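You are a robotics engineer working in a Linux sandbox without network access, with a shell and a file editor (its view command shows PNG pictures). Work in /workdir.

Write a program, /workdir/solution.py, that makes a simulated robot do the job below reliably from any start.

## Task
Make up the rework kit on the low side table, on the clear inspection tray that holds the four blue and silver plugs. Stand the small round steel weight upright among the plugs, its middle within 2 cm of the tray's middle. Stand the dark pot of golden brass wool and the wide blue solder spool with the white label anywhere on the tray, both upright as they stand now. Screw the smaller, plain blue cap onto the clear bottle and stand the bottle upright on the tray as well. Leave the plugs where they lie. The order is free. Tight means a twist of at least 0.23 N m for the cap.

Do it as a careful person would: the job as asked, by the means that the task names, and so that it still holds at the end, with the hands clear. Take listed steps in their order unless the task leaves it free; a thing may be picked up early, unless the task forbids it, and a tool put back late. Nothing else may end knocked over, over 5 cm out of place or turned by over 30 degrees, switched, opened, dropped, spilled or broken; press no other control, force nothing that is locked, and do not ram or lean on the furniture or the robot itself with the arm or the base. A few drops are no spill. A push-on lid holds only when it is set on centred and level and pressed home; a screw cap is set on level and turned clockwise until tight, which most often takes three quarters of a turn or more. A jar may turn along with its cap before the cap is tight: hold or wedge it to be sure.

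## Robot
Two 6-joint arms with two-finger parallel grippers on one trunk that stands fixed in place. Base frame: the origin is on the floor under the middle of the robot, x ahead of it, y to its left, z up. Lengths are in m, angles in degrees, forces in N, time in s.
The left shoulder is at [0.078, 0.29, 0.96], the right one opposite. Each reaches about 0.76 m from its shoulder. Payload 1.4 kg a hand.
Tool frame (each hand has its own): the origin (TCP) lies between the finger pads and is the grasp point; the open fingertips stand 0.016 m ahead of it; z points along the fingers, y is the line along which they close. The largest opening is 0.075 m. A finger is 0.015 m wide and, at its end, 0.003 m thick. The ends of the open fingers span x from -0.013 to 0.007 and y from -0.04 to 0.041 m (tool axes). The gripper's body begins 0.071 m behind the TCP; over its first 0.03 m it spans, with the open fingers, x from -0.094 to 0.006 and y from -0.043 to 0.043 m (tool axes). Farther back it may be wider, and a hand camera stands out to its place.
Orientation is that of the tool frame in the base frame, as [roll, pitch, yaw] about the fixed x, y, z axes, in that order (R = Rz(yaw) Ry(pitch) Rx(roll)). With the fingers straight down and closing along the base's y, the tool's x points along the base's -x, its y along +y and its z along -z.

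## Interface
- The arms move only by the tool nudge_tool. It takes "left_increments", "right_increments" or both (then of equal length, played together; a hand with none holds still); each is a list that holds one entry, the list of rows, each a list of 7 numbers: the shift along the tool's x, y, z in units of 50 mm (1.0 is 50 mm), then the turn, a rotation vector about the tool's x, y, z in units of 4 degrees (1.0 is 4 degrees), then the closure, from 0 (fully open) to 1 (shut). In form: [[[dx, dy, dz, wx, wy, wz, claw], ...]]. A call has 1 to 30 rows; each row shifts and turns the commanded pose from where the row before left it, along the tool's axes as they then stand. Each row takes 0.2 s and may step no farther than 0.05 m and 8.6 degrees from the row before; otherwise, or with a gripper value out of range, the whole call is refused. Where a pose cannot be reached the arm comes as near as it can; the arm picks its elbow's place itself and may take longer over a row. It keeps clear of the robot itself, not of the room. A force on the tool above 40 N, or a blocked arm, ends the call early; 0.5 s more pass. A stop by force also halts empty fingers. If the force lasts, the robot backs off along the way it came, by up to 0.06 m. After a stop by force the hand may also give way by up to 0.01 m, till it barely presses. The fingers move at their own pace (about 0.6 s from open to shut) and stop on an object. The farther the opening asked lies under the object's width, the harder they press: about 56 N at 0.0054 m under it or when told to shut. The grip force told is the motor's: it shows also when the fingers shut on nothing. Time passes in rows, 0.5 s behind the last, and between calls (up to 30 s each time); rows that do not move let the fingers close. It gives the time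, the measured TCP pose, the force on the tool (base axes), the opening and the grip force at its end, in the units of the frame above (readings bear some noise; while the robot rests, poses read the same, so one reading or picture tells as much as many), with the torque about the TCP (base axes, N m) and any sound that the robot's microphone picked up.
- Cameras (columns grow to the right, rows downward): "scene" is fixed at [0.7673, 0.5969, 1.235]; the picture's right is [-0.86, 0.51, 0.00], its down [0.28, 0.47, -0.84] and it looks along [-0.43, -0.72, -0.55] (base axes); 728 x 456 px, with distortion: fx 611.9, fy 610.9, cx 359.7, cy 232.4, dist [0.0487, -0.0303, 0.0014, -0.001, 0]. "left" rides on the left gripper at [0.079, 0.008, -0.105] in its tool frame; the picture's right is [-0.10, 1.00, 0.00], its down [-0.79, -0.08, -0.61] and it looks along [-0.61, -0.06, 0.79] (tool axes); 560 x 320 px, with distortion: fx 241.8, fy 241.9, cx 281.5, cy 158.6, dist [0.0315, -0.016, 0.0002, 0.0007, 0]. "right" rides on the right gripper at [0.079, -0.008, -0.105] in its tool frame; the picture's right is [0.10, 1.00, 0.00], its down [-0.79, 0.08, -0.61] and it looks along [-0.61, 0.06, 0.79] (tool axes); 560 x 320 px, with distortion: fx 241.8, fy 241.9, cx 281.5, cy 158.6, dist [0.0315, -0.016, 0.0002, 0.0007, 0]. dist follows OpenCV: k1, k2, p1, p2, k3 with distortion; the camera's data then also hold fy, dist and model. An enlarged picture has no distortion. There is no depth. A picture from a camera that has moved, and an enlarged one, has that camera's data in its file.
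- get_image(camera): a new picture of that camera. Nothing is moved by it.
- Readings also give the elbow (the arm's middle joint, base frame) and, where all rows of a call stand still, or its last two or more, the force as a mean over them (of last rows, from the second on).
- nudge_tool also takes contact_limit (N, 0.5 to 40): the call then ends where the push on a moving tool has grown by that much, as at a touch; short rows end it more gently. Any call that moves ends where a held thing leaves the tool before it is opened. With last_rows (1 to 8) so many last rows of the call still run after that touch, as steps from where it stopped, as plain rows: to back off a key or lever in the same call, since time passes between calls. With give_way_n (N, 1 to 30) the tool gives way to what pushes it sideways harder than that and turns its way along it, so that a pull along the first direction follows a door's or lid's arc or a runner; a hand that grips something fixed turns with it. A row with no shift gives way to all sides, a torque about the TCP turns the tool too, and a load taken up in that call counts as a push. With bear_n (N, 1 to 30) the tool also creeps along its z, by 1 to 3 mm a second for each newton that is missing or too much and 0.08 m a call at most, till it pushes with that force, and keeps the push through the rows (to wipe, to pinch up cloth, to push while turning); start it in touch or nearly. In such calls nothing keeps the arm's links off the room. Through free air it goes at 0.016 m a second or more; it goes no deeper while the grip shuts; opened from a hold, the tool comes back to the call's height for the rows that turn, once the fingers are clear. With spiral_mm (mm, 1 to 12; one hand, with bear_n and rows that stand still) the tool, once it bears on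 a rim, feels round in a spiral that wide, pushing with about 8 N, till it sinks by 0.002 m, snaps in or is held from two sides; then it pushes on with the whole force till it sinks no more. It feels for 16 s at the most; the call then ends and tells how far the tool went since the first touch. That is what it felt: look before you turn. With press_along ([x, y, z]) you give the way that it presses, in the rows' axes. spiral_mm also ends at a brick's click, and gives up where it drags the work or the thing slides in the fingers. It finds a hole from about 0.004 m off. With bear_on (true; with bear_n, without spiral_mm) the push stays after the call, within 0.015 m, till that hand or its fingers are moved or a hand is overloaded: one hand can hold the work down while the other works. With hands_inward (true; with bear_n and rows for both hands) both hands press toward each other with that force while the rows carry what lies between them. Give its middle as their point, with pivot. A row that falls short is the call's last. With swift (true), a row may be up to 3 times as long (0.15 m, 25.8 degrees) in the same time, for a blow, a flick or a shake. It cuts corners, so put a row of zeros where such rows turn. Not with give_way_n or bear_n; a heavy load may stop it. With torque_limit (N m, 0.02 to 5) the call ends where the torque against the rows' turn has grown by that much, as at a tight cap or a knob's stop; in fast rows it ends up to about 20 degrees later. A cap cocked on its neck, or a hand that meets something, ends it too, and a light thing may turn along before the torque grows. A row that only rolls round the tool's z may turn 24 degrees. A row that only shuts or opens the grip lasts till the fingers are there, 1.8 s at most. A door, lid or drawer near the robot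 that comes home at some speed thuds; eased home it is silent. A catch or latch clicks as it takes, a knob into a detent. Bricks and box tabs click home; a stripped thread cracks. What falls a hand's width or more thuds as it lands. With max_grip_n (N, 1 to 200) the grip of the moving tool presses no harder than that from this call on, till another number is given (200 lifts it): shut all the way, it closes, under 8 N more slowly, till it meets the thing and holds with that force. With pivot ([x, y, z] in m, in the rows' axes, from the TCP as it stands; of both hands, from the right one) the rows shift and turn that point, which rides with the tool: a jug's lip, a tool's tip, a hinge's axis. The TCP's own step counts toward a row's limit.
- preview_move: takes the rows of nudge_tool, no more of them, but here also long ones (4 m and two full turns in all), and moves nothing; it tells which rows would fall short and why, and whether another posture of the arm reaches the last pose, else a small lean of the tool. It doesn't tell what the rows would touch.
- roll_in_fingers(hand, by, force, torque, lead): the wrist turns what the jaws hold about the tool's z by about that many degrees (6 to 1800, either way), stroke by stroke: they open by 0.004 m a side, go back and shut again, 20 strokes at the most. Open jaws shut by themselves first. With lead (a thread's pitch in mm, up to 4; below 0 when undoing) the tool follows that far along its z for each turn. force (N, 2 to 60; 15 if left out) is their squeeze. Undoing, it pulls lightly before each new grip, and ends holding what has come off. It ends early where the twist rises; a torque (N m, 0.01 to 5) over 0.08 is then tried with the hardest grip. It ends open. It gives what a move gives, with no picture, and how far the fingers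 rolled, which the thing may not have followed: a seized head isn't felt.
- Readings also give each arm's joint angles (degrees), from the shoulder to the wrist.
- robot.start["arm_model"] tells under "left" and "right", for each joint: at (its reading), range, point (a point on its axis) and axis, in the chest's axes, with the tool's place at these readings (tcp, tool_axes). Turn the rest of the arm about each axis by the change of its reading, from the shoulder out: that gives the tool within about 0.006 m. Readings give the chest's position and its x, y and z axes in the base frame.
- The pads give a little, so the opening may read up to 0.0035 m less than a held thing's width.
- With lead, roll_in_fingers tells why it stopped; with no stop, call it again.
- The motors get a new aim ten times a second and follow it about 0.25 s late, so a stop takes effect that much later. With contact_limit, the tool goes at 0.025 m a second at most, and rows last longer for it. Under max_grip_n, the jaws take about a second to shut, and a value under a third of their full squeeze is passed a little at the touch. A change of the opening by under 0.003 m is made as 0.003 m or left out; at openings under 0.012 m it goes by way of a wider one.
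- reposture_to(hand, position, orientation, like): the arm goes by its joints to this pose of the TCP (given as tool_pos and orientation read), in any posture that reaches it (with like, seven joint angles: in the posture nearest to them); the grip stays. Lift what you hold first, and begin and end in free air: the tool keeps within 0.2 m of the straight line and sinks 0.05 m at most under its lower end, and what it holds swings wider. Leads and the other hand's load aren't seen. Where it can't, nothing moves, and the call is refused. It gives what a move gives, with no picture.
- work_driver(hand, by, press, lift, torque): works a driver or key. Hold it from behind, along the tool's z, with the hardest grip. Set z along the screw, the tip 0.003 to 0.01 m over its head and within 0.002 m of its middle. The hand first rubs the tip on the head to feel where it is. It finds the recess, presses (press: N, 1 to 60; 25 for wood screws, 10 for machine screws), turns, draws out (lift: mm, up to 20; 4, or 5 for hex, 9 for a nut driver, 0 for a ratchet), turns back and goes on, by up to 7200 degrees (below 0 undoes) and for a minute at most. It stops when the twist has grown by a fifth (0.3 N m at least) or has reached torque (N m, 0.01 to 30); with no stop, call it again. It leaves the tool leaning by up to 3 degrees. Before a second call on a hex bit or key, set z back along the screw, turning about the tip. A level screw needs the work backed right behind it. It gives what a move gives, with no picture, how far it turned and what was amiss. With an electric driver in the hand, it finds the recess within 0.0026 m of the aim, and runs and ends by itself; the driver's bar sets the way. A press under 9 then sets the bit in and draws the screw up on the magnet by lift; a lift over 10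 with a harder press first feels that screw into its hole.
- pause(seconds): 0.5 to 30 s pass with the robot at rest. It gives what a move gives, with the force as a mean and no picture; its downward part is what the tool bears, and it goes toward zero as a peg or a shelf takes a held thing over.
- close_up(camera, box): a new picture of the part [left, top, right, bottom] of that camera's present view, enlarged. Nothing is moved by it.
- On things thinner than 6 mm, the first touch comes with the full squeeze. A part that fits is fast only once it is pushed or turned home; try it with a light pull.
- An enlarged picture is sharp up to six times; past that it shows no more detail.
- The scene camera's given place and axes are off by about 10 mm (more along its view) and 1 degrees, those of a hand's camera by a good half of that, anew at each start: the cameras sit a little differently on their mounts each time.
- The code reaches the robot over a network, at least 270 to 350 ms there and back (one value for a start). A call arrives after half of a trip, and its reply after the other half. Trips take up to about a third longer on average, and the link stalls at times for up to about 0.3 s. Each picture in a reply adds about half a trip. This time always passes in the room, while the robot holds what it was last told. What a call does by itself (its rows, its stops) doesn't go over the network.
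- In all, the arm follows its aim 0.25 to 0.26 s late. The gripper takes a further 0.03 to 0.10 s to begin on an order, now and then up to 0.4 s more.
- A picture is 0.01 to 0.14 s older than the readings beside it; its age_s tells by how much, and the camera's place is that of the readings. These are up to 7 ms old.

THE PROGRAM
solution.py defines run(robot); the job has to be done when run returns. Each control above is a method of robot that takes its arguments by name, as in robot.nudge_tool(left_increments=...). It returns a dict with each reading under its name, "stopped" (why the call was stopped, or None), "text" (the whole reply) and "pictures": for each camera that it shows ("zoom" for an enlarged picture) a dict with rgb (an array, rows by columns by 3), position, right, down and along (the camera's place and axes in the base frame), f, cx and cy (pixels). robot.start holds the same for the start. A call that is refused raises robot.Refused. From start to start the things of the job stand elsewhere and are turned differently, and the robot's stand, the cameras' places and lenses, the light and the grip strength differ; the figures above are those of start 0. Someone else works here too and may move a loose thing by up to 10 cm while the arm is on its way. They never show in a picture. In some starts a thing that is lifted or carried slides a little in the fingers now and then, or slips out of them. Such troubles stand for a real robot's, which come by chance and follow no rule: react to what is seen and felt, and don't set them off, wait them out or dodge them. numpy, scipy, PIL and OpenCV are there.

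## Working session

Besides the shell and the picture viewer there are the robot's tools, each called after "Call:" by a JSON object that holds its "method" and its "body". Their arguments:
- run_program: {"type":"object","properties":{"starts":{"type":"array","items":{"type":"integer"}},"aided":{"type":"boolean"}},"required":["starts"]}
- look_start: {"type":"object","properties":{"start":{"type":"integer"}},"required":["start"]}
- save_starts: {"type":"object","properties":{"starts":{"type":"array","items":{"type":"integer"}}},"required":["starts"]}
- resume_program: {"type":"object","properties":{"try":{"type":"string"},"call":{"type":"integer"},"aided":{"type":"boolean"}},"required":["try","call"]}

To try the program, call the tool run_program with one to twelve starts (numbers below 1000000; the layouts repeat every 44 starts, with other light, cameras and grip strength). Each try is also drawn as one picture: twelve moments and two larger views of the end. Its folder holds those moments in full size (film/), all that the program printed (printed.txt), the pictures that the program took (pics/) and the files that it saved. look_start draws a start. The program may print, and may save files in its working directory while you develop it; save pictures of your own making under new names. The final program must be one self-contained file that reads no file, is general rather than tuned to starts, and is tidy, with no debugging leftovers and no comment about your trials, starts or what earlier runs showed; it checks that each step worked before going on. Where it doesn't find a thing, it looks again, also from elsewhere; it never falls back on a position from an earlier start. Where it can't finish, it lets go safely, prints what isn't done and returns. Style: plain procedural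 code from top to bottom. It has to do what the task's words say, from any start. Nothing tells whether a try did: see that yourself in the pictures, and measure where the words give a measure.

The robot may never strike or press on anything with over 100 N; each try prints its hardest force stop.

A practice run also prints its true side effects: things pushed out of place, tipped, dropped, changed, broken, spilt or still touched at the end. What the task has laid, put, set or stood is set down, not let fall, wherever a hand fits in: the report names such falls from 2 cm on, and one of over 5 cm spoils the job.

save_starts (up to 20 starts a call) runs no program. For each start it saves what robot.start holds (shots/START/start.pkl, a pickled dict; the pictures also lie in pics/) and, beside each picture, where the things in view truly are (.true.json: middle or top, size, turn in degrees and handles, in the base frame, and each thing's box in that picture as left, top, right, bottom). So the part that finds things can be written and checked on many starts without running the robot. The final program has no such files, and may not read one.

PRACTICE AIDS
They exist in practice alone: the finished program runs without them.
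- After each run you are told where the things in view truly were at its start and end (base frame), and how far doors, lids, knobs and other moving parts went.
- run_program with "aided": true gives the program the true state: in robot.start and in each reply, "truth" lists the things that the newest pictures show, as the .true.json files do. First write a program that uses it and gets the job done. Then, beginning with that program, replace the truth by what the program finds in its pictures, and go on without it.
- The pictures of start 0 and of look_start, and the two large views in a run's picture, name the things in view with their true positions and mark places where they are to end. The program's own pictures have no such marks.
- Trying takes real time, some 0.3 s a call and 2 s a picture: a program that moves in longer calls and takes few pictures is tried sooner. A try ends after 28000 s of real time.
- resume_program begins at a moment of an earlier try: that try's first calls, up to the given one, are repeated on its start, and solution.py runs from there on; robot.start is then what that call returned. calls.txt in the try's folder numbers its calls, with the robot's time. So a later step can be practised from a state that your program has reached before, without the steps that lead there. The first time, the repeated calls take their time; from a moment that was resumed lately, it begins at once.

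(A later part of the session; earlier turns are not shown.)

Call:
{"method": "run_program", "body": {"starts": [1024,1025,1026,1027,1028,1029,1030,1031,1032,1033,1034,1035]}}

```text
start 1024: the program ran to its end; ended at 748 s after 370 calls; force stops 0; side effects: none; picture: runs/046_start1024/film.png
truly, at the start (base frame, m): test weight middle [0.397, -0.09, 0.682], turned -84.0 degrees; parts tray middle [0.545, 0.221, 0.668], turned -164.0 degrees; brass wool pot middle [0.386, 0.005, 0.678], turned -72.0 degrees; solder spool middle [0.555, 0.027, 0.68], turned -90.0 degrees; brine bottle middle [0.628, -0.081, 0.728], turned 86.0 degrees; data plug middle [0.522, 0.157, 0.674], turned -74.0 degrees; data plug middle [0.491, 0.263, 0.674], turned -74.0 degrees; data plug middle [0.599, 0.179, 0.674], turned -74.0 degrees; data plug middle [0.568, 0.285, 0.674], turned -74.0 degrees; cap middle [0.53, -0.073, 0.673], turned 180.0 degrees
truly, at the end (base frame, m): test weight middle [0.548, 0.218, 0.692], turned 20.0 degrees; parts tray middle [0.545, 0.221, 0.668], turned -164.0 degrees; brass wool pot middle [0.436, 0.244, 0.682], turned -68.0 degrees; solder spool middle [0.658, 0.199, 0.684], turned -27.0 degrees; brine bottle middle [0.468, 0.142, 0.732], turned 125.0 degrees; inspection machine take-up spool middle [0.42, 0.349, 1.175], turned to 0.0 degrees (shut 0.0, open 360.0); cap middle [0.468, 0.142, 0.792], turned 53.0 degrees; data plug middle [0.492, 0.263, 0.674], turned -74.0 degrees
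truly, parts that move: inspection machine take-up spool turns from 0 (shut) to 360 (open) degrees: 0 at the start, 0 to 0 on the way, 0 at the end
The cap binds at over 0.5 N m after 434 degrees.
The kit is made up.

start 1025: the program ran to its end; ended at 823 s after 394 calls; force stops 0; side effects: none; picture: runs/046_start1025/film.png
truly, at the start (base frame, m): test weight middle [0.467, -0.006, 0.682], turned 158.0 degrees; parts tray middle [0.663, 0.054, 0.668], turned 135.0 degrees; brass wool pot middle [0.413, -0.082, 0.678], turned -154.0 degrees; solder spool middle [0.545, -0.071, 0.68], turned 141.0 degrees; brine bottle middle [0.581, -0.194, 0.728], turned 180.0 degrees; cap middle [0.479, -0.129, 0.673], turned 135.0 degrees; inspection machine take-up spool middle [0.544, 0.091, 1.175], turned to 0.0 degrees (shut 0.0, open 360.0); data plug middle [0.595, 0.044, 0.674], turned -135.0 degrees; data plug middle [0.652, -0.013, 0.674], turned -135.0 degrees; data plug middle [0.673, 0.122, 0.674], turned -135.0 degrees
truly, at the end (base frame, m): test weight middle [0.663, 0.055, 0.692], turned 147.0 degrees; parts tray middle [0.663, 0.054, 0.668], turned 135.0 degrees; brass wool pot middle [0.634, 0.161, 0.682], turned -118.0 degrees; solder spool middle [0.563, 0.086, 0.684], turned 156.0 degrees; brine bottle middle [0.761, 0.014, 0.732], turned -147.0 degrees
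truly, parts that move: inspection machine take-up spool turns from 0 (shut) to 360 (open) degrees: 0 at the start, 0 to 0 on the way, 0 at the end
The spool has slipped out of the left hand.
The bottle is seen in another place.
The cap binds at over 0.5 N m after 434 degrees.
The capped bottle has slipped out of the left hand.
The kit is made up.

start 1026: the program ran to its end; ended at 574 s after 280 calls; force stops 0; side effects: none; picture: runs/046_start1026/film.png
truly, at the start (base frame, m): test weight middle [0.352, 0.137, 0.682], turned -67.0 degrees; parts tray middle [0.618, -0.03, 0.668], turned 90.0 degrees; brass wool pot middle [0.411, 0.052, 0.678], turned 48.0 degrees; solder spool middle [0.458, -0.055, 0.68], turned 180.0 degrees; brine bottle middle [0.35, -0.152, 0.728], turned -123.0 degrees; cap middle [0.358, -0.03, 0.673], turned 90.0 degrees; data plug middle [0.563, -0.07, 0.674], turned 180.0 degrees; data plug middle [0.563, 0.01, 0.674], turned 180.0 degrees
truly, at the end (base frame, m): test weight middle [0.622, -0.028, 0.692], turned -89.0 degrees; parts tray middle [0.618, -0.03, 0.668], turned 90.0 degrees; brass wool pot middle [0.569, -0.127, 0.682], turned -35.0 degrees; solder spool middle [0.57, 0.071, 0.684], turned -150.0 degrees; brine bottle middle [0.675, 0.068, 0.732], turned -92.0 degrees; data plug middle [0.563, -0.07, 0.674], turned -180.0 degrees
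truly, parts that move: inspection machine take-up spool turns from 0 (shut) to 360 (open) degrees: 0 at the start, 0 to 0 on the way, 0 at the end
The cap binds at over 0.5 N m after 434 degrees.
The kit is made up.

start 1027: the program ran to its end; ended at 738 s after 344 calls; force stops 0; side effects: none; picture: runs/046_start1027/film.png
truly, at the start (base frame, m): test weight middle [0.44, 0.031, 0.682], turned -96.0 degrees; parts tray middle [0.66, -0.116, 0.668], turned 90.0 degrees; brass wool pot middle [0.407, -0.041, 0.678], turned 52.0 degrees; solder spool middle [0.5, -0.141, 0.68], turned 180.0 degrees; brine bottle middle [0.393, -0.2, 0.728], turned -60.0 degrees; cap middle [0.4, -0.116, 0.673], turned 90.0 degrees; data plug middle [0.605, -0.156, 0.674], turned -180.0 degrees; data plug middle [0.605, -0.076, 0.674], turned -180.0 degrees; data plug middle [0.715, -0.156, 0.674], turned -180.0 degrees
truly, at the end (base frame, m): test weight middle [0.663, -0.114, 0.692], turned -105.0 degrees; parts tray middle [0.66, -0.116, 0.668], turned 90.0 degrees; brass wool pot middle [0.607, -0.017, 0.682], turned 55.0 degrees; solder spool middle [0.612, -0.205, 0.684], turned -167.0 degrees; brine bottle middle [0.711, -0.023, 0.732], turned -52.0 degrees; data plug middle [0.605, -0.156, 0.674], turned -180.0 degrees; data plug middle [0.605, -0.076, 0.674], turned -180.0 degrees
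truly, parts that move: inspection machine take-up spool turns from 0 (shut) to 360 (open) degrees: 0 at the start, 0 to 0 on the way, 0 at the end
The weight is not seen where it was.
The cap binds at over 0.5 N m after 434 degrees.
The capped bottle has slipped out of the left hand.
The capped bottle has slipped out of the left hand.
The kit is made up.

start 1028: the program ran to its end; ended at 699 s after 346 calls; force stops 0; side effects: none; picture: runs/046_start1028/film.png
truly, at the start (base frame, m): test weight middle [0.487, 0.025, 0.682], turned 113.0 degrees; parts tray middle [0.665, -0.08, 0.668], turned 90.0 degrees; brass wool pot middle [0.419, 0.016, 0.678], turned 93.0 degrees; solder spool middle [0.506, -0.071, 0.68], turned 15.0 degrees; brine bottle middle [0.506, -0.217, 0.728], turned -81.0 degrees; cap middle [0.405, -0.08, 0.673], turned 90.0 degrees; inspection machine take-up spool middle [0.599, 0.03, 1.175], turned to 0.0 degrees (shut 0.0, open 360.0); data plug middle [0.61, -0.04, 0.674], turned -180.0 degrees; data plug middle [0.61, -0.12, 0.674], turned -180.0 degrees; data plug middle [0.72, -0.04, 0.674], turned -180.0 degrees
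truly, at the end (base frame, m): test weight middle [0.667, -0.076, 0.692], turned 74.0 degrees; parts tray middle [0.665, -0.08, 0.668], turned 90.0 degrees; brass wool pot middle [0.616, 0.018, 0.682], turned 72.0 degrees; solder spool middle [0.617, -0.179, 0.684], turned -76.0 degrees; brine bottle middle [0.719, 0.014, 0.732], turned -31.0 degrees
truly, parts that move: inspection machine take-up spool turns from 0 (shut) to 360 (open) degrees: 0 at the start, 0 to 0 on the way, 0 at the end
The tray is seen in another place.
The bottle is seen in another place.
The cap binds at over 0.5 N m after 462 degrees.
The kit is made up.

start 1029: the program ran to its end; ended at 762 s after 376 calls; force stops 0; side effects: none; picture: runs/046_start1029/film.png
truly, at the start (base frame, m): test weight middle [0.434, 0.141, 0.682], turned 60.0 degrees; parts tray middle [0.66, 0.022, 0.668], turned 90.0 degrees; brass wool pot middle [0.49, 0.072, 0.678], turned 180.0 degrees; solder spool middle [0.494, -0.043, 0.68], turned 177.0 degrees; brine bottle middle [0.397, -0.123, 0.728], turned 22.0 degrees; cap middle [0.4, 0.022, 0.673], turned 90.0 degrees; inspection machine take-up spool middle [0.699, 0.23, 1.175], turned to 0.0 degrees (shut 0.0, open 360.0); data plug middle [0.605, -0.018, 0.674], turned 180.0 degrees
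truly, at the end (base frame, m): test weight middle [0.661, 0.022, 0.692], turned 26.0 degrees; parts tray middle [0.66, 0.022, 0.668], turned 90.0 degrees; brass wool pot middle [0.701, 0.12, 0.682], turned 160.0 degrees; solder spool middle [0.608, -0.078, 0.684], turned -153.0 degrees; brine bottle middle [0.615, 0.119, 0.732], turned 48.0 degrees
truly, parts that move: inspection machine take-up spool turns from 0 (shut) to 360 (open) degrees: 0 at the start, 0 to 0 on the way, 0 at the end
The bottle is seen in another place.
The cap binds at over 0.5 N m after 439 degrees.
The kit is made up.

start 1030: the program ran to its end; ended at 676 s after 310 calls; force stops 0; side effects: none; picture: runs/046_start1030/film.png
truly, at the start (base frame, m): test weight middle [0.393, -0.061, 0.682], turned 74.0 degrees; parts tray middle [0.53, 0.153, 0.668], turned 180.0 degrees; brass wool pot middle [0.455, -0.158, 0.678], turned -17.0 degrees; solder spool middle [0.555, -0.007, 0.68], turned -90.0 degrees; brine bottle middle [0.657, -0.086, 0.728], turned 29.0 degrees; data plug middle [0.49, 0.098, 0.674], turned -90.0 degrees; data plug middle [0.49, 0.208, 0.674], turned -90.0 degrees; data plug middle [0.57, 0.098, 0.674], turned -90.0 degrees; cap middle [0.53, -0.107, 0.673], turned 180.0 degrees; inspection machine take-up spool middle [0.42, 0.349, 1.175], turned to 0.0 degrees (shut 0.0, open 360.0); data plug middle [0.57, 0.208, 0.674], turned -90.0 degrees
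truly, at the end (base frame, m): test weight middle [0.53, 0.152, 0.692], turned 82.0 degrees; parts tray middle [0.53, 0.153, 0.668], turned 180.0 degrees; brass wool pot middle [0.434, 0.205, 0.682], turned -7.0 degrees; solder spool middle [0.631, 0.103, 0.684], turned -61.0 degrees; brine bottle middle [0.435, 0.099, 0.732], turned 51.0 degrees; inspection machine take-up spool middle [0.42, 0.349, 1.175], turned to 0.0 degrees (shut 0.0, open 360.0); cap middle [0.435, 0.099, 0.792], turned 47.0 degrees; data plug middle [0.49, 0.208, 0.674], turned -90.0 degrees; data plug middle [0.49, 0.098, 0.674], turned -90.0 degrees
truly, parts that move: inspection machine take-up spool turns from 0 (shut) to 360 (open) degrees: 0 at the start, 0 to 0 on the way, 0 at the end
The cap binds at over 0.5 N m after 438 degrees.
The kit is made up.

start 1031: the program ran to its end; ended at 595 s after 288 calls; force stops 0; side effects: none; picture: runs/046_start1031/film.png
truly, at the start (base frame, m): test weight middle [0.553, 0.131, 0.682], turned 32.0 degrees; parts tray middle [0.699, -0.03, 0.668], turned 90.0 degrees; brass wool pot middle [0.472, 0.047, 0.678], turned 59.0 degrees; solder spool middle [0.542, -0.107, 0.68], turned 93.0 degrees; brine bottle middle [0.424, -0.169, 0.728], turned 130.0 degrees; cap middle [0.439, -0.03, 0.673], turned 90.0 degrees; data plug middle [0.644, 0.01, 0.674], turned 180.0 degrees; inspection machine take-up spool middle [0.649, 0.08, 1.175], turned to 0.0 degrees (shut 0.0, open 360.0); data plug middle [0.644, -0.07, 0.674], turned 180.0 degrees
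truly, at the end (base frame, m): test weight middle [0.69, -0.027, 0.692], turned 31.0 degrees; parts tray middle [0.699, -0.03, 0.668], turned 90.0 degrees; brass wool pot middle [0.65, -0.128, 0.682], turned -21.0 degrees; solder spool middle [0.654, 0.066, 0.684], turned 106.0 degrees; brine bottle middle [0.75, 0.063, 0.732], turned 165.0 degrees
truly, parts that move: inspection machine take-up spool turns from 0 (shut) to 360 (open) degrees: 0 at the start, 0 to 0 on the way, 0 at the end
The cap binds at over 0.5 N m after 434 degrees.
The kit is made up.

start 1032: the program ran to its end; ended at 677 s after 330 calls; force stops 0; side effects: none; picture: runs/046_start1032/film.png
truly, at the start (base frame, m): test weight middle [0.489, -0.018, 0.682], turned 66.0 degrees; parts tray middle [0.69, 0.023, 0.668], turned 124.0 degrees; brass wool pot middle [0.419, -0.082, 0.678], turned 53.0 degrees; solder spool middle [0.54, -0.134, 0.68], turned -114.0 degrees; brine bottle middle [0.519, -0.313, 0.728], turned -132.0 degrees; cap middle [0.485, -0.202, 0.673], turned 135.0 degrees; inspection machine take-up spool middle [0.544, 0.162, 1.175], turned to 0.0 degrees (shut 0.0, open 360.0)
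truly, at the end (base frame, m): test weight middle [0.691, 0.022, 0.692], turned 79.0 degrees; parts tray middle [0.69, 0.023, 0.668], turned 124.0 degrees; brass wool pot middle [0.703, -0.087, 0.682], turned 15.0 degrees; solder spool middle [0.68, 0.133, 0.684], turned -95.0 degrees; brine bottle middle [0.595, 0.077, 0.732], turned -58.0 degrees
truly, parts that move: inspection machine take-up spool turns from 0 (shut) to 360 (open) degrees: 0 at the start, 0 to 0 on the way, 0 at the end
The cap binds at over 0.5 N m after 435 degrees.
The kit is made up.

start 1033: the program ran to its end; ended at 707 s after 340 calls; force stops 0; side effects: none; picture: runs/046_start1033/film.png
truly, at the start (base frame, m): test weight middle [0.432, 0.133, 0.682], turned -39.0 degrees; parts tray middle [0.669, -0.059, 0.668], turned 87.0 degrees; brass wool pot middle [0.474, -0.05, 0.678], turned 81.0 degrees; solder spool middle [0.366, -0.109, 0.68], turned -88.0 degrees; brine bottle middle [0.497, -0.166, 0.728], turned -109.0 degrees; cap middle [0.388, -0.03, 0.673], turned 90.0 degrees; data plug middle [0.612, -0.096, 0.674], turned 177.0 degrees; data plug middle [0.616, -0.016, 0.674], turned 177.0 degrees
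truly, at the end (base frame, m): test weight middle [0.663, -0.053, 0.692], turned -115.0 degrees; parts tray middle [0.669, -0.059, 0.668], turned 87.0 degrees; brass wool pot middle [0.627, -0.155, 0.682], turned 66.0 degrees; solder spool middle [0.626, 0.044, 0.684], turned -131.0 degrees; brine bottle middle [0.73, 0.033, 0.732], turned -112.0 degrees
truly, parts that move: inspection machine take-up spool turns from 0 (shut) to 360 (open) degrees: 0 at the start, 0 to 0 on the way, 0 at the end
The cap binds at over 0.5 N m after 432 degrees.
The kit is made up.

start 1034: the program ran to its end; ended at 582 s after 276 calls; force stops 0; side effects: none; picture: runs/046_start1034/film.png
truly, at the start (base frame, m): test weight middle [0.32, 0.154, 0.682], turned -17.0 degrees; parts tray middle [0.612, -0.001, 0.668], turned 92.0 degrees; brass wool pot middle [0.441, 0.122, 0.678], turned -62.0 degrees; solder spool middle [0.45, -0.016, 0.68], turned 180.0 degrees; brine bottle middle [0.385, -0.114, 0.728], turned -161.0 degrees; cap middle [0.35, 0.009, 0.673], turned 90.0 degrees; data plug middle [0.559, -0.043, 0.674], turned -178.0 degrees; data plug middle [0.555, 0.037, 0.674], turned -178.0 degrees; data plug middle [0.669, -0.039, 0.674], turned -178.0 degrees; inspection machine take-up spool middle [0.649, -0.02, 1.175], turned to 0.0 degrees (shut 0.0, open 360.0); data plug middle [0.665, 0.041, 0.674], turned -178.0 degrees
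truly, at the end (base frame, m): test weight middle [0.613, 0.0, 0.692], turned -41.0 degrees; parts tray middle [0.612, -0.001, 0.668], turned 92.0 degrees; brass wool pot middle [0.662, 0.1, 0.682], turned -94.0 degrees; solder spool middle [0.568, -0.103, 0.684], turned -179.0 degrees; brine bottle middle [0.558, 0.096, 0.732], turned -131.0 degrees; cap middle [0.558, 0.096, 0.792], turned 30.0 degrees
truly, parts that move: inspection machine take-up spool turns from 0 (shut) to 360 (open) degrees: 0 at the start, 0 to 0 on the way, 0 at the end
The cap binds at over 0.5 N m after 434 degrees.
The kit is made up.

start 1035: the program ran to its end; ended at 683 s after 337 calls; force stops 0; side effects: none; picture: runs/046_start1035/film.png
truly, at the start (base frame, m): test weight middle [0.406, 0.068, 0.682], turned -137.0 degrees; parts tray middle [0.643, 0.105, 0.668], turned 135.0 degrees; brass wool pot middle [0.485, 0.042, 0.678], turned 22.0 degrees; solder spool middle [0.547, -0.025, 0.68], turned -135.0 degrees; brine bottle middle [0.539, -0.164, 0.728], turned 93.0 degrees; cap middle [0.459, -0.078, 0.673], turned 135.0 degrees; data plug middle [0.576, 0.095, 0.674], turned -135.0 degrees; data plug middle [0.632, 0.038, 0.674], turned -135.0 degrees; data plug middle [0.653, 0.173, 0.674], turned -135.0 degrees
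truly, at the end (base frame, m): test weight middle [0.649, 0.103, 0.692], turned -114.0 degrees; parts tray middle [0.643, 0.105, 0.668], turned 135.0 degrees; brass wool pot middle [0.613, 0.212, 0.682], turned 57.0 degrees; solder spool middle [0.538, 0.138, 0.684], turned -119.0 degrees; brine bottle middle [0.68, -0.004, 0.732], turned 107.0 degrees
truly, parts that move: inspection machine take-up spool turns from 0 (shut) to 360 (open) degrees: 0 at the start, 0 to 0 on the way, 0 at the end
The spool has slipped out of the left hand.
The cap binds at over 0.5 N m after 436 degrees.
The kit is made up.
```

```bash
cd /workdir && ls runs/046_start1027 runs/046_start1027/film && tail -3 runs/046_start1027/calls.txt && cat runs/046_start1027/printed.txt
```

```text
runs/046_start1027:
calls.txt
film
film.png
pics
printed.txt
solution.py

runs/046_start1027/film:
00_0s.png
01_57s.png
02_107s.png
03_146s.png
04_186s.png
05_226s.png
06_286s.png
07_340s.png
08_424s.png
09_524s.png
10_618s.png
11_738s.png
342 736.8 s close_up
343 737.3 s close_up
344 737.8 s close_up
The weight is not seen where it was.
The cap binds at over 0.5 N m after 434 degrees.
The capped bottle has slipped out of the left hand.
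The capped bottle has slipped out of the left hand.
The kit is made up.
```

View /workdir/runs/046_start1027/film.png

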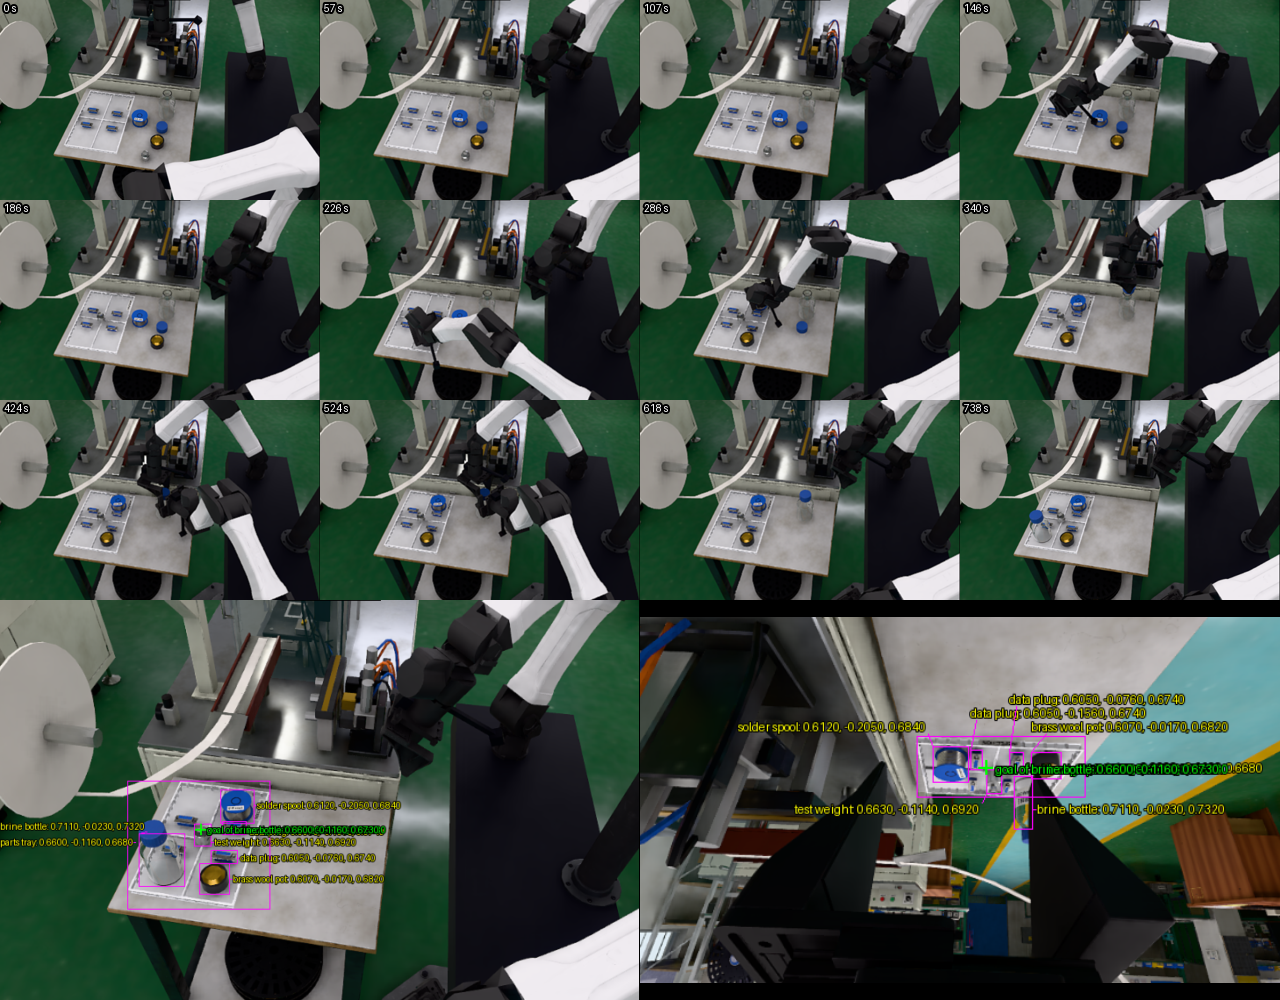

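View /workdir/runs/046_start1025/film.png

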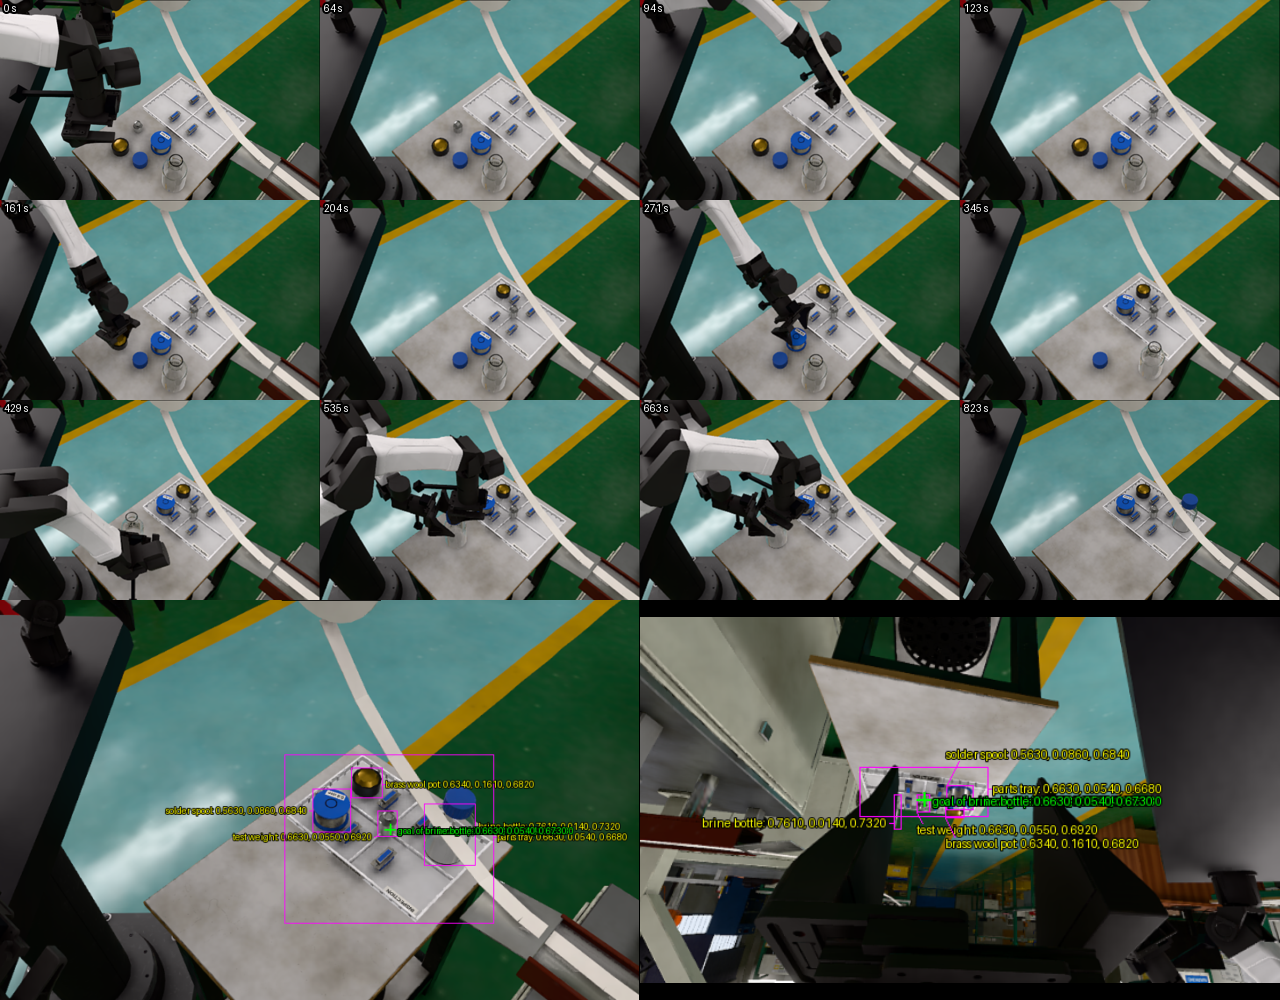

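Call:
{"method": "run_program", "body": {"starts": [1036,1037,1038,1039,1040,1041,1042,1043,1044,1045,1046,1047]}}

```text
start 1036: the program ran to its end; ended at 714 s after 355 calls; force stops 0; side effects: none; picture: runs/047_start1036/film.png
truly, at the start (base frame, m): test weight middle [0.332, -0.103, 0.682], turned -76.0 degrees; parts tray middle [0.621, 0.03, 0.668], turned 135.0 degrees; brass wool pot middle [0.469, -0.049, 0.678], turned -134.0 degrees; solder spool middle [0.525, -0.101, 0.68], turned -135.0 degrees; brine bottle middle [0.51, -0.24, 0.728], turned 168.0 degrees; cap middle [0.437, -0.154, 0.673], turned 135.0 degrees; data plug middle [0.554, 0.019, 0.674], turned -135.0 degrees; inspection machine take-up spool middle [0.473, 0.233, 1.175], turned to 0.0 degrees (shut 0.0, open 360.0); data plug middle [0.61, -0.037, 0.674], turned -135.0 degrees; data plug middle [0.631, 0.097, 0.674], turned -135.0 degrees; data plug middle [0.688, 0.04, 0.674], turned -135.0 degrees
truly, at the end (base frame, m): test weight middle [0.622, 0.029, 0.692], turned -38.0 degrees; parts tray middle [0.621, 0.03, 0.668], turned 135.0 degrees; brass wool pot middle [0.583, 0.146, 0.682], turned -110.0 degrees; solder spool middle [0.652, -0.072, 0.684], turned -136.0 degrees; brine bottle middle [0.519, 0.066, 0.732], turned -157.0 degrees; inspection machine take-up spool middle [0.473, 0.233, 1.175], turned to 0.0 degrees (shut 0.0, open 360.0); cap middle [0.519, 0.066, 0.792], turned 95.0 degrees
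truly, parts that move: inspection machine take-up spool turns from 0 (shut) to 360 (open) degrees: 0 at the start, 0 to 0 on the way, 0 at the end
The cap binds at over 0.5 N m after 435 degrees.
The kit is made up.

start 1037: the program ran to its end; ended at 662 s after 317 calls; force stops 0; side effects: none; picture: runs/047_start1037/film.png
truly, at the start (base frame, m): test weight middle [0.392, 0.17, 0.682], turned 15.0 degrees; parts tray middle [0.64, 0.002, 0.668], turned 84.0 degrees; brass wool pot middle [0.422, 0.09, 0.678], turned 97.0 degrees; solder spool middle [0.459, -0.005, 0.68], turned 180.0 degrees; brine bottle middle [0.436, -0.11, 0.728], turned -14.0 degrees; cap middle [0.359, 0.02, 0.673], turned 90.0 degrees; data plug middle [0.581, -0.032, 0.674], turned 174.0 degrees; data plug middle [0.589, 0.047, 0.674], turned 174.0 degrees
truly, at the end (base frame, m): test weight middle [0.643, 0.006, 0.692], turned -4.0 degrees; parts tray middle [0.64, 0.002, 0.668], turned 84.0 degrees; brass wool pot middle [0.582, -0.091, 0.682], turned 81.0 degrees; solder spool middle [0.6, 0.106, 0.684], turned 153.0 degrees; brine bottle middle [0.708, 0.095, 0.732], turned 13.0 degrees
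truly, parts that move: inspection machine take-up spool turns from 0 (shut) to 360 (open) degrees: 0 at the start, 0 to 0 on the way, 0 at the end
The spool has slipped out of the left hand.
The cap binds at over 0.5 N m after 436 degrees.
The kit is made up.

start 1038: the program ran to its end; ended at 682 s after 334 calls; force stops 0; side effects: none; picture: runs/047_start1038/film.png
truly, at the start (base frame, m): test weight middle [0.438, 0.142, 0.682], turned 85.0 degrees; parts tray middle [0.61, 0.018, 0.668], turned 90.0 degrees; brass wool pot middle [0.356, 0.181, 0.678], turned 93.0 degrees; solder spool middle [0.45, -0.007, 0.68], turned 180.0 degrees; brine bottle middle [0.34, -0.109, 0.728], turned 155.0 degrees; cap middle [0.35, 0.018, 0.673], turned 90.0 degrees; data plug middle [0.555, 0.058, 0.674], turned 180.0 degrees; data plug middle [0.555, -0.022, 0.674], turned 180.0 degrees; inspection machine take-up spool middle [0.649, 0.03, 1.175], turned to 0.0 degrees (shut 0.0, open 360.0); data plug middle [0.665, 0.058, 0.674], turned 180.0 degrees; data plug middle [0.665, -0.022, 0.674], turned -180.0 degrees
truly, at the end (base frame, m): test weight middle [0.614, 0.014, 0.692], turned 64.0 degrees; parts tray middle [0.61, 0.018, 0.668], turned 90.0 degrees; brass wool pot middle [0.664, 0.114, 0.682], turned 100.0 degrees; solder spool middle [0.561, -0.082, 0.684], turned -179.0 degrees; brine bottle middle [0.562, 0.113, 0.732], turned -173.0 degrees; cap middle [0.562, 0.113, 0.792], turned 40.0 degrees
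truly, parts that move: inspection machine take-up spool turns from 0 (shut) to 360 (open) degrees: 0 at the start, 0 to 0 on the way, 0 at the end
The cap binds at over 0.5 N m after 434 degrees.
The kit is made up.

start 1039: the program ran to its end; ended at 936 s after 374 calls; force stops 0; side effects: check weight tipped; test weight was let fall 3 cm into its place; picture: runs/047_start1039/film.png
truly, at the start (base frame, m): test weight middle [0.43, 0.184, 0.682], turned 81.0 degrees; parts tray middle [0.66, -0.006, 0.668], turned 81.0 degrees; brass wool pot middle [0.448, 0.082, 0.678], turned 9.0 degrees; solder spool middle [0.468, -0.002, 0.68], turned -11.0 degrees; brine bottle middle [0.472, -0.113, 0.728], turned 72.0 degrees; cap middle [0.373, 0.02, 0.673], turned 90.0 degrees; data plug middle [0.6, -0.037, 0.674], turned 171.0 degrees
truly, at the end (base frame, m): test weight middle [0.541, 0.168, 0.676], turned 130.0 degrees; parts tray middle [0.66, -0.006, 0.668], turned 81.0 degrees; brass wool pot middle [0.625, 0.1, 0.682], turned -21.0 degrees; solder spool middle [0.6, -0.095, 0.684], turned 78.0 degrees; brine bottle middle [0.731, 0.085, 0.732], turned 101.0 degrees
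truly, parts that move: inspection machine take-up spool turns from 0 (shut) to 360 (open) degrees: 0 at the start, 0 to 0 on the way, 0 at the end
The weight has slipped out of the right hand.
The pot has slipped out of the left hand.
The cap binds at over 0.5 N m after 436 degrees.
The capped bottle has slipped out of the left hand.
Not done: standing the weight among the plugs.

start 1040: the program ran to its end; ended at 819 s after 394 calls; force stops 0; side effects: none; picture: runs/047_start1040/film.png
truly, at the start (base frame, m): test weight middle [0.4, 0.067, 0.682], turned 97.0 degrees; parts tray middle [0.633, 0.125, 0.668], turned 140.0 degrees; brass wool pot middle [0.489, -0.008, 0.678], turned -135.0 degrees; solder spool middle [0.549, -0.054, 0.68], turned -135.0 degrees; brine bottle middle [0.592, -0.155, 0.728], turned 43.0 degrees; cap middle [0.46, -0.107, 0.673], turned 135.0 degrees; inspection machine take-up spool middle [0.544, 0.233, 1.175], turned to 0.0 degrees (shut 0.0, open 360.0); data plug middle [0.567, 0.109, 0.674], turned -130.0 degrees; data plug middle [0.628, 0.057, 0.674], turned -130.0 degrees
truly, at the end (base frame, m): test weight middle [0.64, 0.125, 0.692], turned 155.0 degrees; parts tray middle [0.633, 0.125, 0.668], turned 140.0 degrees; brass wool pot middle [0.675, 0.021, 0.682], turned -101.0 degrees; solder spool middle [0.598, 0.229, 0.684], turned -107.0 degrees; brine bottle middle [0.533, 0.145, 0.732], turned 82.0 degrees; cap middle [0.533, 0.145, 0.792], turned 21.0 degrees; inspection machine take-up spool middle [0.544, 0.233, 1.175], turned to 0.0 degrees (shut 0.0, open 360.0)
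truly, parts that move: inspection machine take-up spool turns from 0 (shut) to 360 (open) degrees: 0 at the start, 0 to 0 on the way, 0 at the end
The pot has slipped out of the left hand.
The cap binds at over 0.5 N m after 462 degrees.
The kit is made up.

start 1041: the program ran to its end; ended at 646 s after 347 calls; force stops 0; side effects: none; picture: runs/047_start1041/film.png
truly, at the start (base frame, m): test weight middle [0.449, 0.07, 0.682], turned 90.0 degrees; parts tray middle [0.617, -0.03, 0.668], turned 90.0 degrees; brass wool pot middle [0.358, 0.054, 0.678], turned -89.0 degrees; solder spool middle [0.457, -0.055, 0.68], turned -180.0 degrees; brine bottle middle [0.447, -0.14, 0.728], turned 90.0 degrees; cap middle [0.357, -0.03, 0.673], turned 90.0 degrees; data plug middle [0.562, -0.07, 0.674], turned -180.0 degrees
truly, at the end (base frame, m): test weight middle [0.612, -0.026, 0.692], turned 74.0 degrees; parts tray middle [0.617, -0.03, 0.668], turned 90.0 degrees; brass wool pot middle [0.565, -0.128, 0.682], turned -177.0 degrees; solder spool middle [0.569, 0.069, 0.684], turned -153.0 degrees; brine bottle middle [0.67, 0.067, 0.732], turned 116.0 degrees; data plug middle [0.562, -0.07, 0.674], turned -180.0 degrees
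truly, parts that move: inspection machine take-up spool turns from 0 (shut) to 360 (open) degrees: 0 at the start, 0 to 0 on the way, 0 at the end
The cap binds at over 0.5 N m after 433 degrees.
The kit is made up.

start 1042: the program ran to its end; ended at 570 s after 278 calls; force stops 0; side effects: none; picture: runs/047_start1042/film.png
truly, at the start (base frame, m): test weight middle [0.398, -0.015, 0.682], turned 148.0 degrees; parts tray middle [0.66, -0.122, 0.668], turned 90.0 degrees; brass wool pot middle [0.499, 0.018, 0.678], turned 139.0 degrees; solder spool middle [0.5, -0.147, 0.68], turned 180.0 degrees; brine bottle middle [0.455, -0.259, 0.728], turned -13.0 degrees; cap middle [0.4, -0.122, 0.673], turned 90.0 degrees; data plug middle [0.605, -0.162, 0.674], turned 180.0 degrees; data plug middle [0.605, -0.082, 0.674], turned 180.0 degrees
truly, at the end (base frame, m): test weight middle [0.664, -0.119, 0.692], turned 84.0 degrees; parts tray middle [0.66, -0.122, 0.668], turned 90.0 degrees; brass wool pot middle [0.612, -0.027, 0.682], turned 117.0 degrees; solder spool middle [0.612, -0.22, 0.684], turned -171.0 degrees; brine bottle middle [0.717, -0.027, 0.732], turned 9.0 degrees; data plug middle [0.605, -0.162, 0.674], turned 180.0 degrees; data plug middle [0.605, -0.082, 0.674], turned 180.0 degrees
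truly, parts that move: inspection machine take-up spool turns from 0 (shut) to 360 (open) degrees: 0 at the start, 0 to 0 on the way, 0 at the end
The cap binds at over 0.5 N m after 436 degrees.
The kit is made up.

start 1043: the program ran to its end; ended at 703 s after 354 calls; force stops 0; side effects: none; picture: runs/047_start1043/film.png
truly, at the start (base frame, m): test weight middle [0.408, 0.124, 0.682], turned -162.0 degrees; parts tray middle [0.669, -0.017, 0.668], turned 80.0 degrees; brass wool pot middle [0.405, 0.045, 0.678], turned 34.0 degrees; solder spool middle [0.486, -0.055, 0.68], turned 180.0 degrees; brine bottle middle [0.465, -0.163, 0.728], turned 102.0 degrees; cap middle [0.386, -0.03, 0.673], turned 90.0 degrees; data plug middle [0.608, -0.047, 0.674], turned 170.0 degrees; data plug middle [0.621, 0.032, 0.674], turned 170.0 degrees; data plug middle [0.717, -0.066, 0.674], turned 170.0 degrees
truly, at the end (base frame, m): test weight middle [0.672, -0.017, 0.692], turned -136.0 degrees; parts tray middle [0.669, -0.017, 0.668], turned 80.0 degrees; brass wool pot middle [0.638, 0.089, 0.682], turned 125.0 degrees; solder spool middle [0.603, -0.107, 0.684], turned -175.0 degrees; brine bottle middle [0.743, 0.069, 0.732], turned 128.0 degrees
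truly, parts that move: inspection machine take-up spool turns from 0 (shut) to 360 (open) degrees: 0 at the start, 0 to 0 on the way, 0 at the end
The spool has slipped out of the left hand.
The cap binds at over 0.5 N m after 437 degrees.
The kit is made up.

start 1044: the program ran to its end; ended at 557 s after 283 calls; force stops 0; side effects: none; picture: runs/047_start1044/film.png
truly, at the start (base frame, m): test weight middle [0.445, -0.038, 0.682], turned -91.0 degrees; parts tray middle [0.66, -0.169, 0.668], turned 90.0 degrees; brass wool pot middle [0.467, -0.116, 0.678], turned 4.0 degrees; solder spool middle [0.494, -0.202, 0.68], turned -3.0 degrees; brine bottle middle [0.42, -0.297, 0.728], turned 9.0 degrees; cap middle [0.4, -0.169, 0.673], turned 90.0 degrees; data plug middle [0.605, -0.209, 0.674], turned 180.0 degrees
truly, at the end (base frame, m): test weight middle [0.662, -0.165, 0.692], turned -137.0 degrees; parts tray middle [0.659, -0.169, 0.668], turned 90.0 degrees; brass wool pot middle [0.692, -0.07, 0.682], turned 18.0 degrees; solder spool middle [0.615, -0.267, 0.684], turned 14.0 degrees; brine bottle middle [0.614, -0.073, 0.732], turned 33.0 degrees; data plug middle [0.604, -0.209, 0.674], turned -180.0 degrees; cap middle [0.614, -0.073, 0.792], turned 22.0 degrees; data plug middle [0.604, -0.129, 0.674], turned -180.0 degrees
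truly, parts that move: inspection machine take-up spool turns from 0 (shut) to 360 (open) degrees: 0 at the start, 0 to 0 on the way, 0 at the end
The cap binds at over 0.5 N m after 434 degrees.
The kit is made up.

start 1045: the program ran to its end; ended at 563 s after 288 calls; force stops 0; side effects: none; picture: runs/047_start1045/film.png
truly, at the start (base frame, m): test weight middle [0.43, 0.037, 0.682], turned 2.0 degrees; parts tray middle [0.663, -0.03, 0.668], turned 90.0 degrees; brass wool pot middle [0.499, 0.042, 0.678], turned 28.0 degrees; solder spool middle [0.503, -0.055, 0.68], turned 180.0 degrees; brine bottle middle [0.357, -0.159, 0.728], turned 32.0 degrees; cap middle [0.403, -0.03, 0.673], turned 90.0 degrees; data plug middle [0.608, 0.01, 0.674], turned 180.0 degrees; inspection machine take-up spool middle [0.649, 0.08, 1.175], turned to 0.0 degrees (shut 0.0, open 360.0); data plug middle [0.608, -0.07, 0.674], turned 180.0 degrees
truly, at the end (base frame, m): test weight middle [0.656, -0.025, 0.692], turned -20.0 degrees; parts tray middle [0.663, -0.03, 0.668], turned 90.0 degrees; brass wool pot middle [0.611, 0.067, 0.682], turned 3.0 degrees; solder spool middle [0.605, -0.132, 0.684], turned -180.0 degrees; brine bottle middle [0.718, 0.063, 0.732], turned 84.0 degrees
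truly, parts that move: inspection machine take-up spool turns from 0 (shut) to 360 (open) degrees: 0 at the start, 0 to 0 on the way, 0 at the end
The cap binds at over 0.5 N m after 436 degrees.
The kit is made up.

start 1046: the program ran to its end; ended at 642 s after 319 calls; force stops 0; side effects: none; picture: runs/047_start1046/film.png
truly, at the start (base frame, m): test weight middle [0.486, 0.149, 0.682], turned 90.0 degrees; parts tray middle [0.66, -0.023, 0.668], turned 90.0 degrees; brass wool pot middle [0.417, 0.101, 0.678], turned 148.0 degrees; solder spool middle [0.49, -0.051, 0.68], turned -106.0 degrees; brine bottle middle [0.348, -0.126, 0.728], turned -100.0 degrees; cap middle [0.4, -0.023, 0.673], turned 90.0 degrees; data plug middle [0.605, -0.063, 0.674], turned -180.0 degrees; data plug middle [0.605, 0.017, 0.674], turned -180.0 degrees; inspection machine take-up spool middle [0.699, -0.07, 1.175], turned to 0.0 degrees (shut 0.0, open 360.0)
truly, at the end (base frame, m): test weight middle [0.665, -0.021, 0.692], turned 84.0 degrees; parts tray middle [0.66, -0.023, 0.668], turned 90.0 degrees; brass wool pot middle [0.611, 0.076, 0.682], turned 124.0 degrees; solder spool middle [0.608, -0.123, 0.684], turned -104.0 degrees; brine bottle middle [0.716, 0.073, 0.732], turned -65.0 degrees
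truly, parts that move: inspection machine take-up spool turns from 0 (shut) to 360 (open) degrees: 0 at the start, 0 to 0 on the way, 0 at the end
The cap binds at over 0.5 N m after 436 degrees.
The kit is made up.

start 1047: the program ran to its end; ended at 732 s after 366 calls; force stops 0; side effects: none; picture: runs/047_start1047/film.png
truly, at the start (base frame, m): test weight middle [0.407, -0.118, 0.682], turned 14.0 degrees; parts tray middle [0.48, 0.161, 0.668], turned 180.0 degrees; brass wool pot middle [0.354, -0.024, 0.678], turned 128.0 degrees; solder spool middle [0.505, 0.001, 0.68], turned -90.0 degrees; brine bottle middle [0.601, -0.038, 0.728], turned -117.0 degrees; cap middle [0.48, -0.099, 0.673], turned 180.0 degrees; data plug middle [0.44, 0.106, 0.674], turned -90.0 degrees; data plug middle [0.44, 0.216, 0.674], turned -90.0 degrees; data plug middle [0.52, 0.106, 0.674], turned -90.0 degrees; data plug middle [0.52, 0.216, 0.674], turned -90.0 degrees
truly, at the end (base frame, m): test weight middle [0.484, 0.164, 0.692], turned 34.0 degrees; parts tray middle [0.48, 0.161, 0.668], turned 180.0 degrees; brass wool pot middle [0.382, 0.215, 0.682], turned 119.0 degrees; solder spool middle [0.581, 0.112, 0.684], turned -86.0 degrees; brine bottle middle [0.39, 0.104, 0.732], turned -90.0 degrees; cap middle [0.39, 0.104, 0.792], turned 145.0 degrees; data plug middle [0.44, 0.216, 0.674], turned -90.0 degrees; data plug middle [0.52, 0.216, 0.674], turned -90.0 degrees; data plug middle [0.44, 0.106, 0.674], turned -90.0 degrees
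The cap binds at over 0.5 N m after 434 degrees.
The kit is made up.
```

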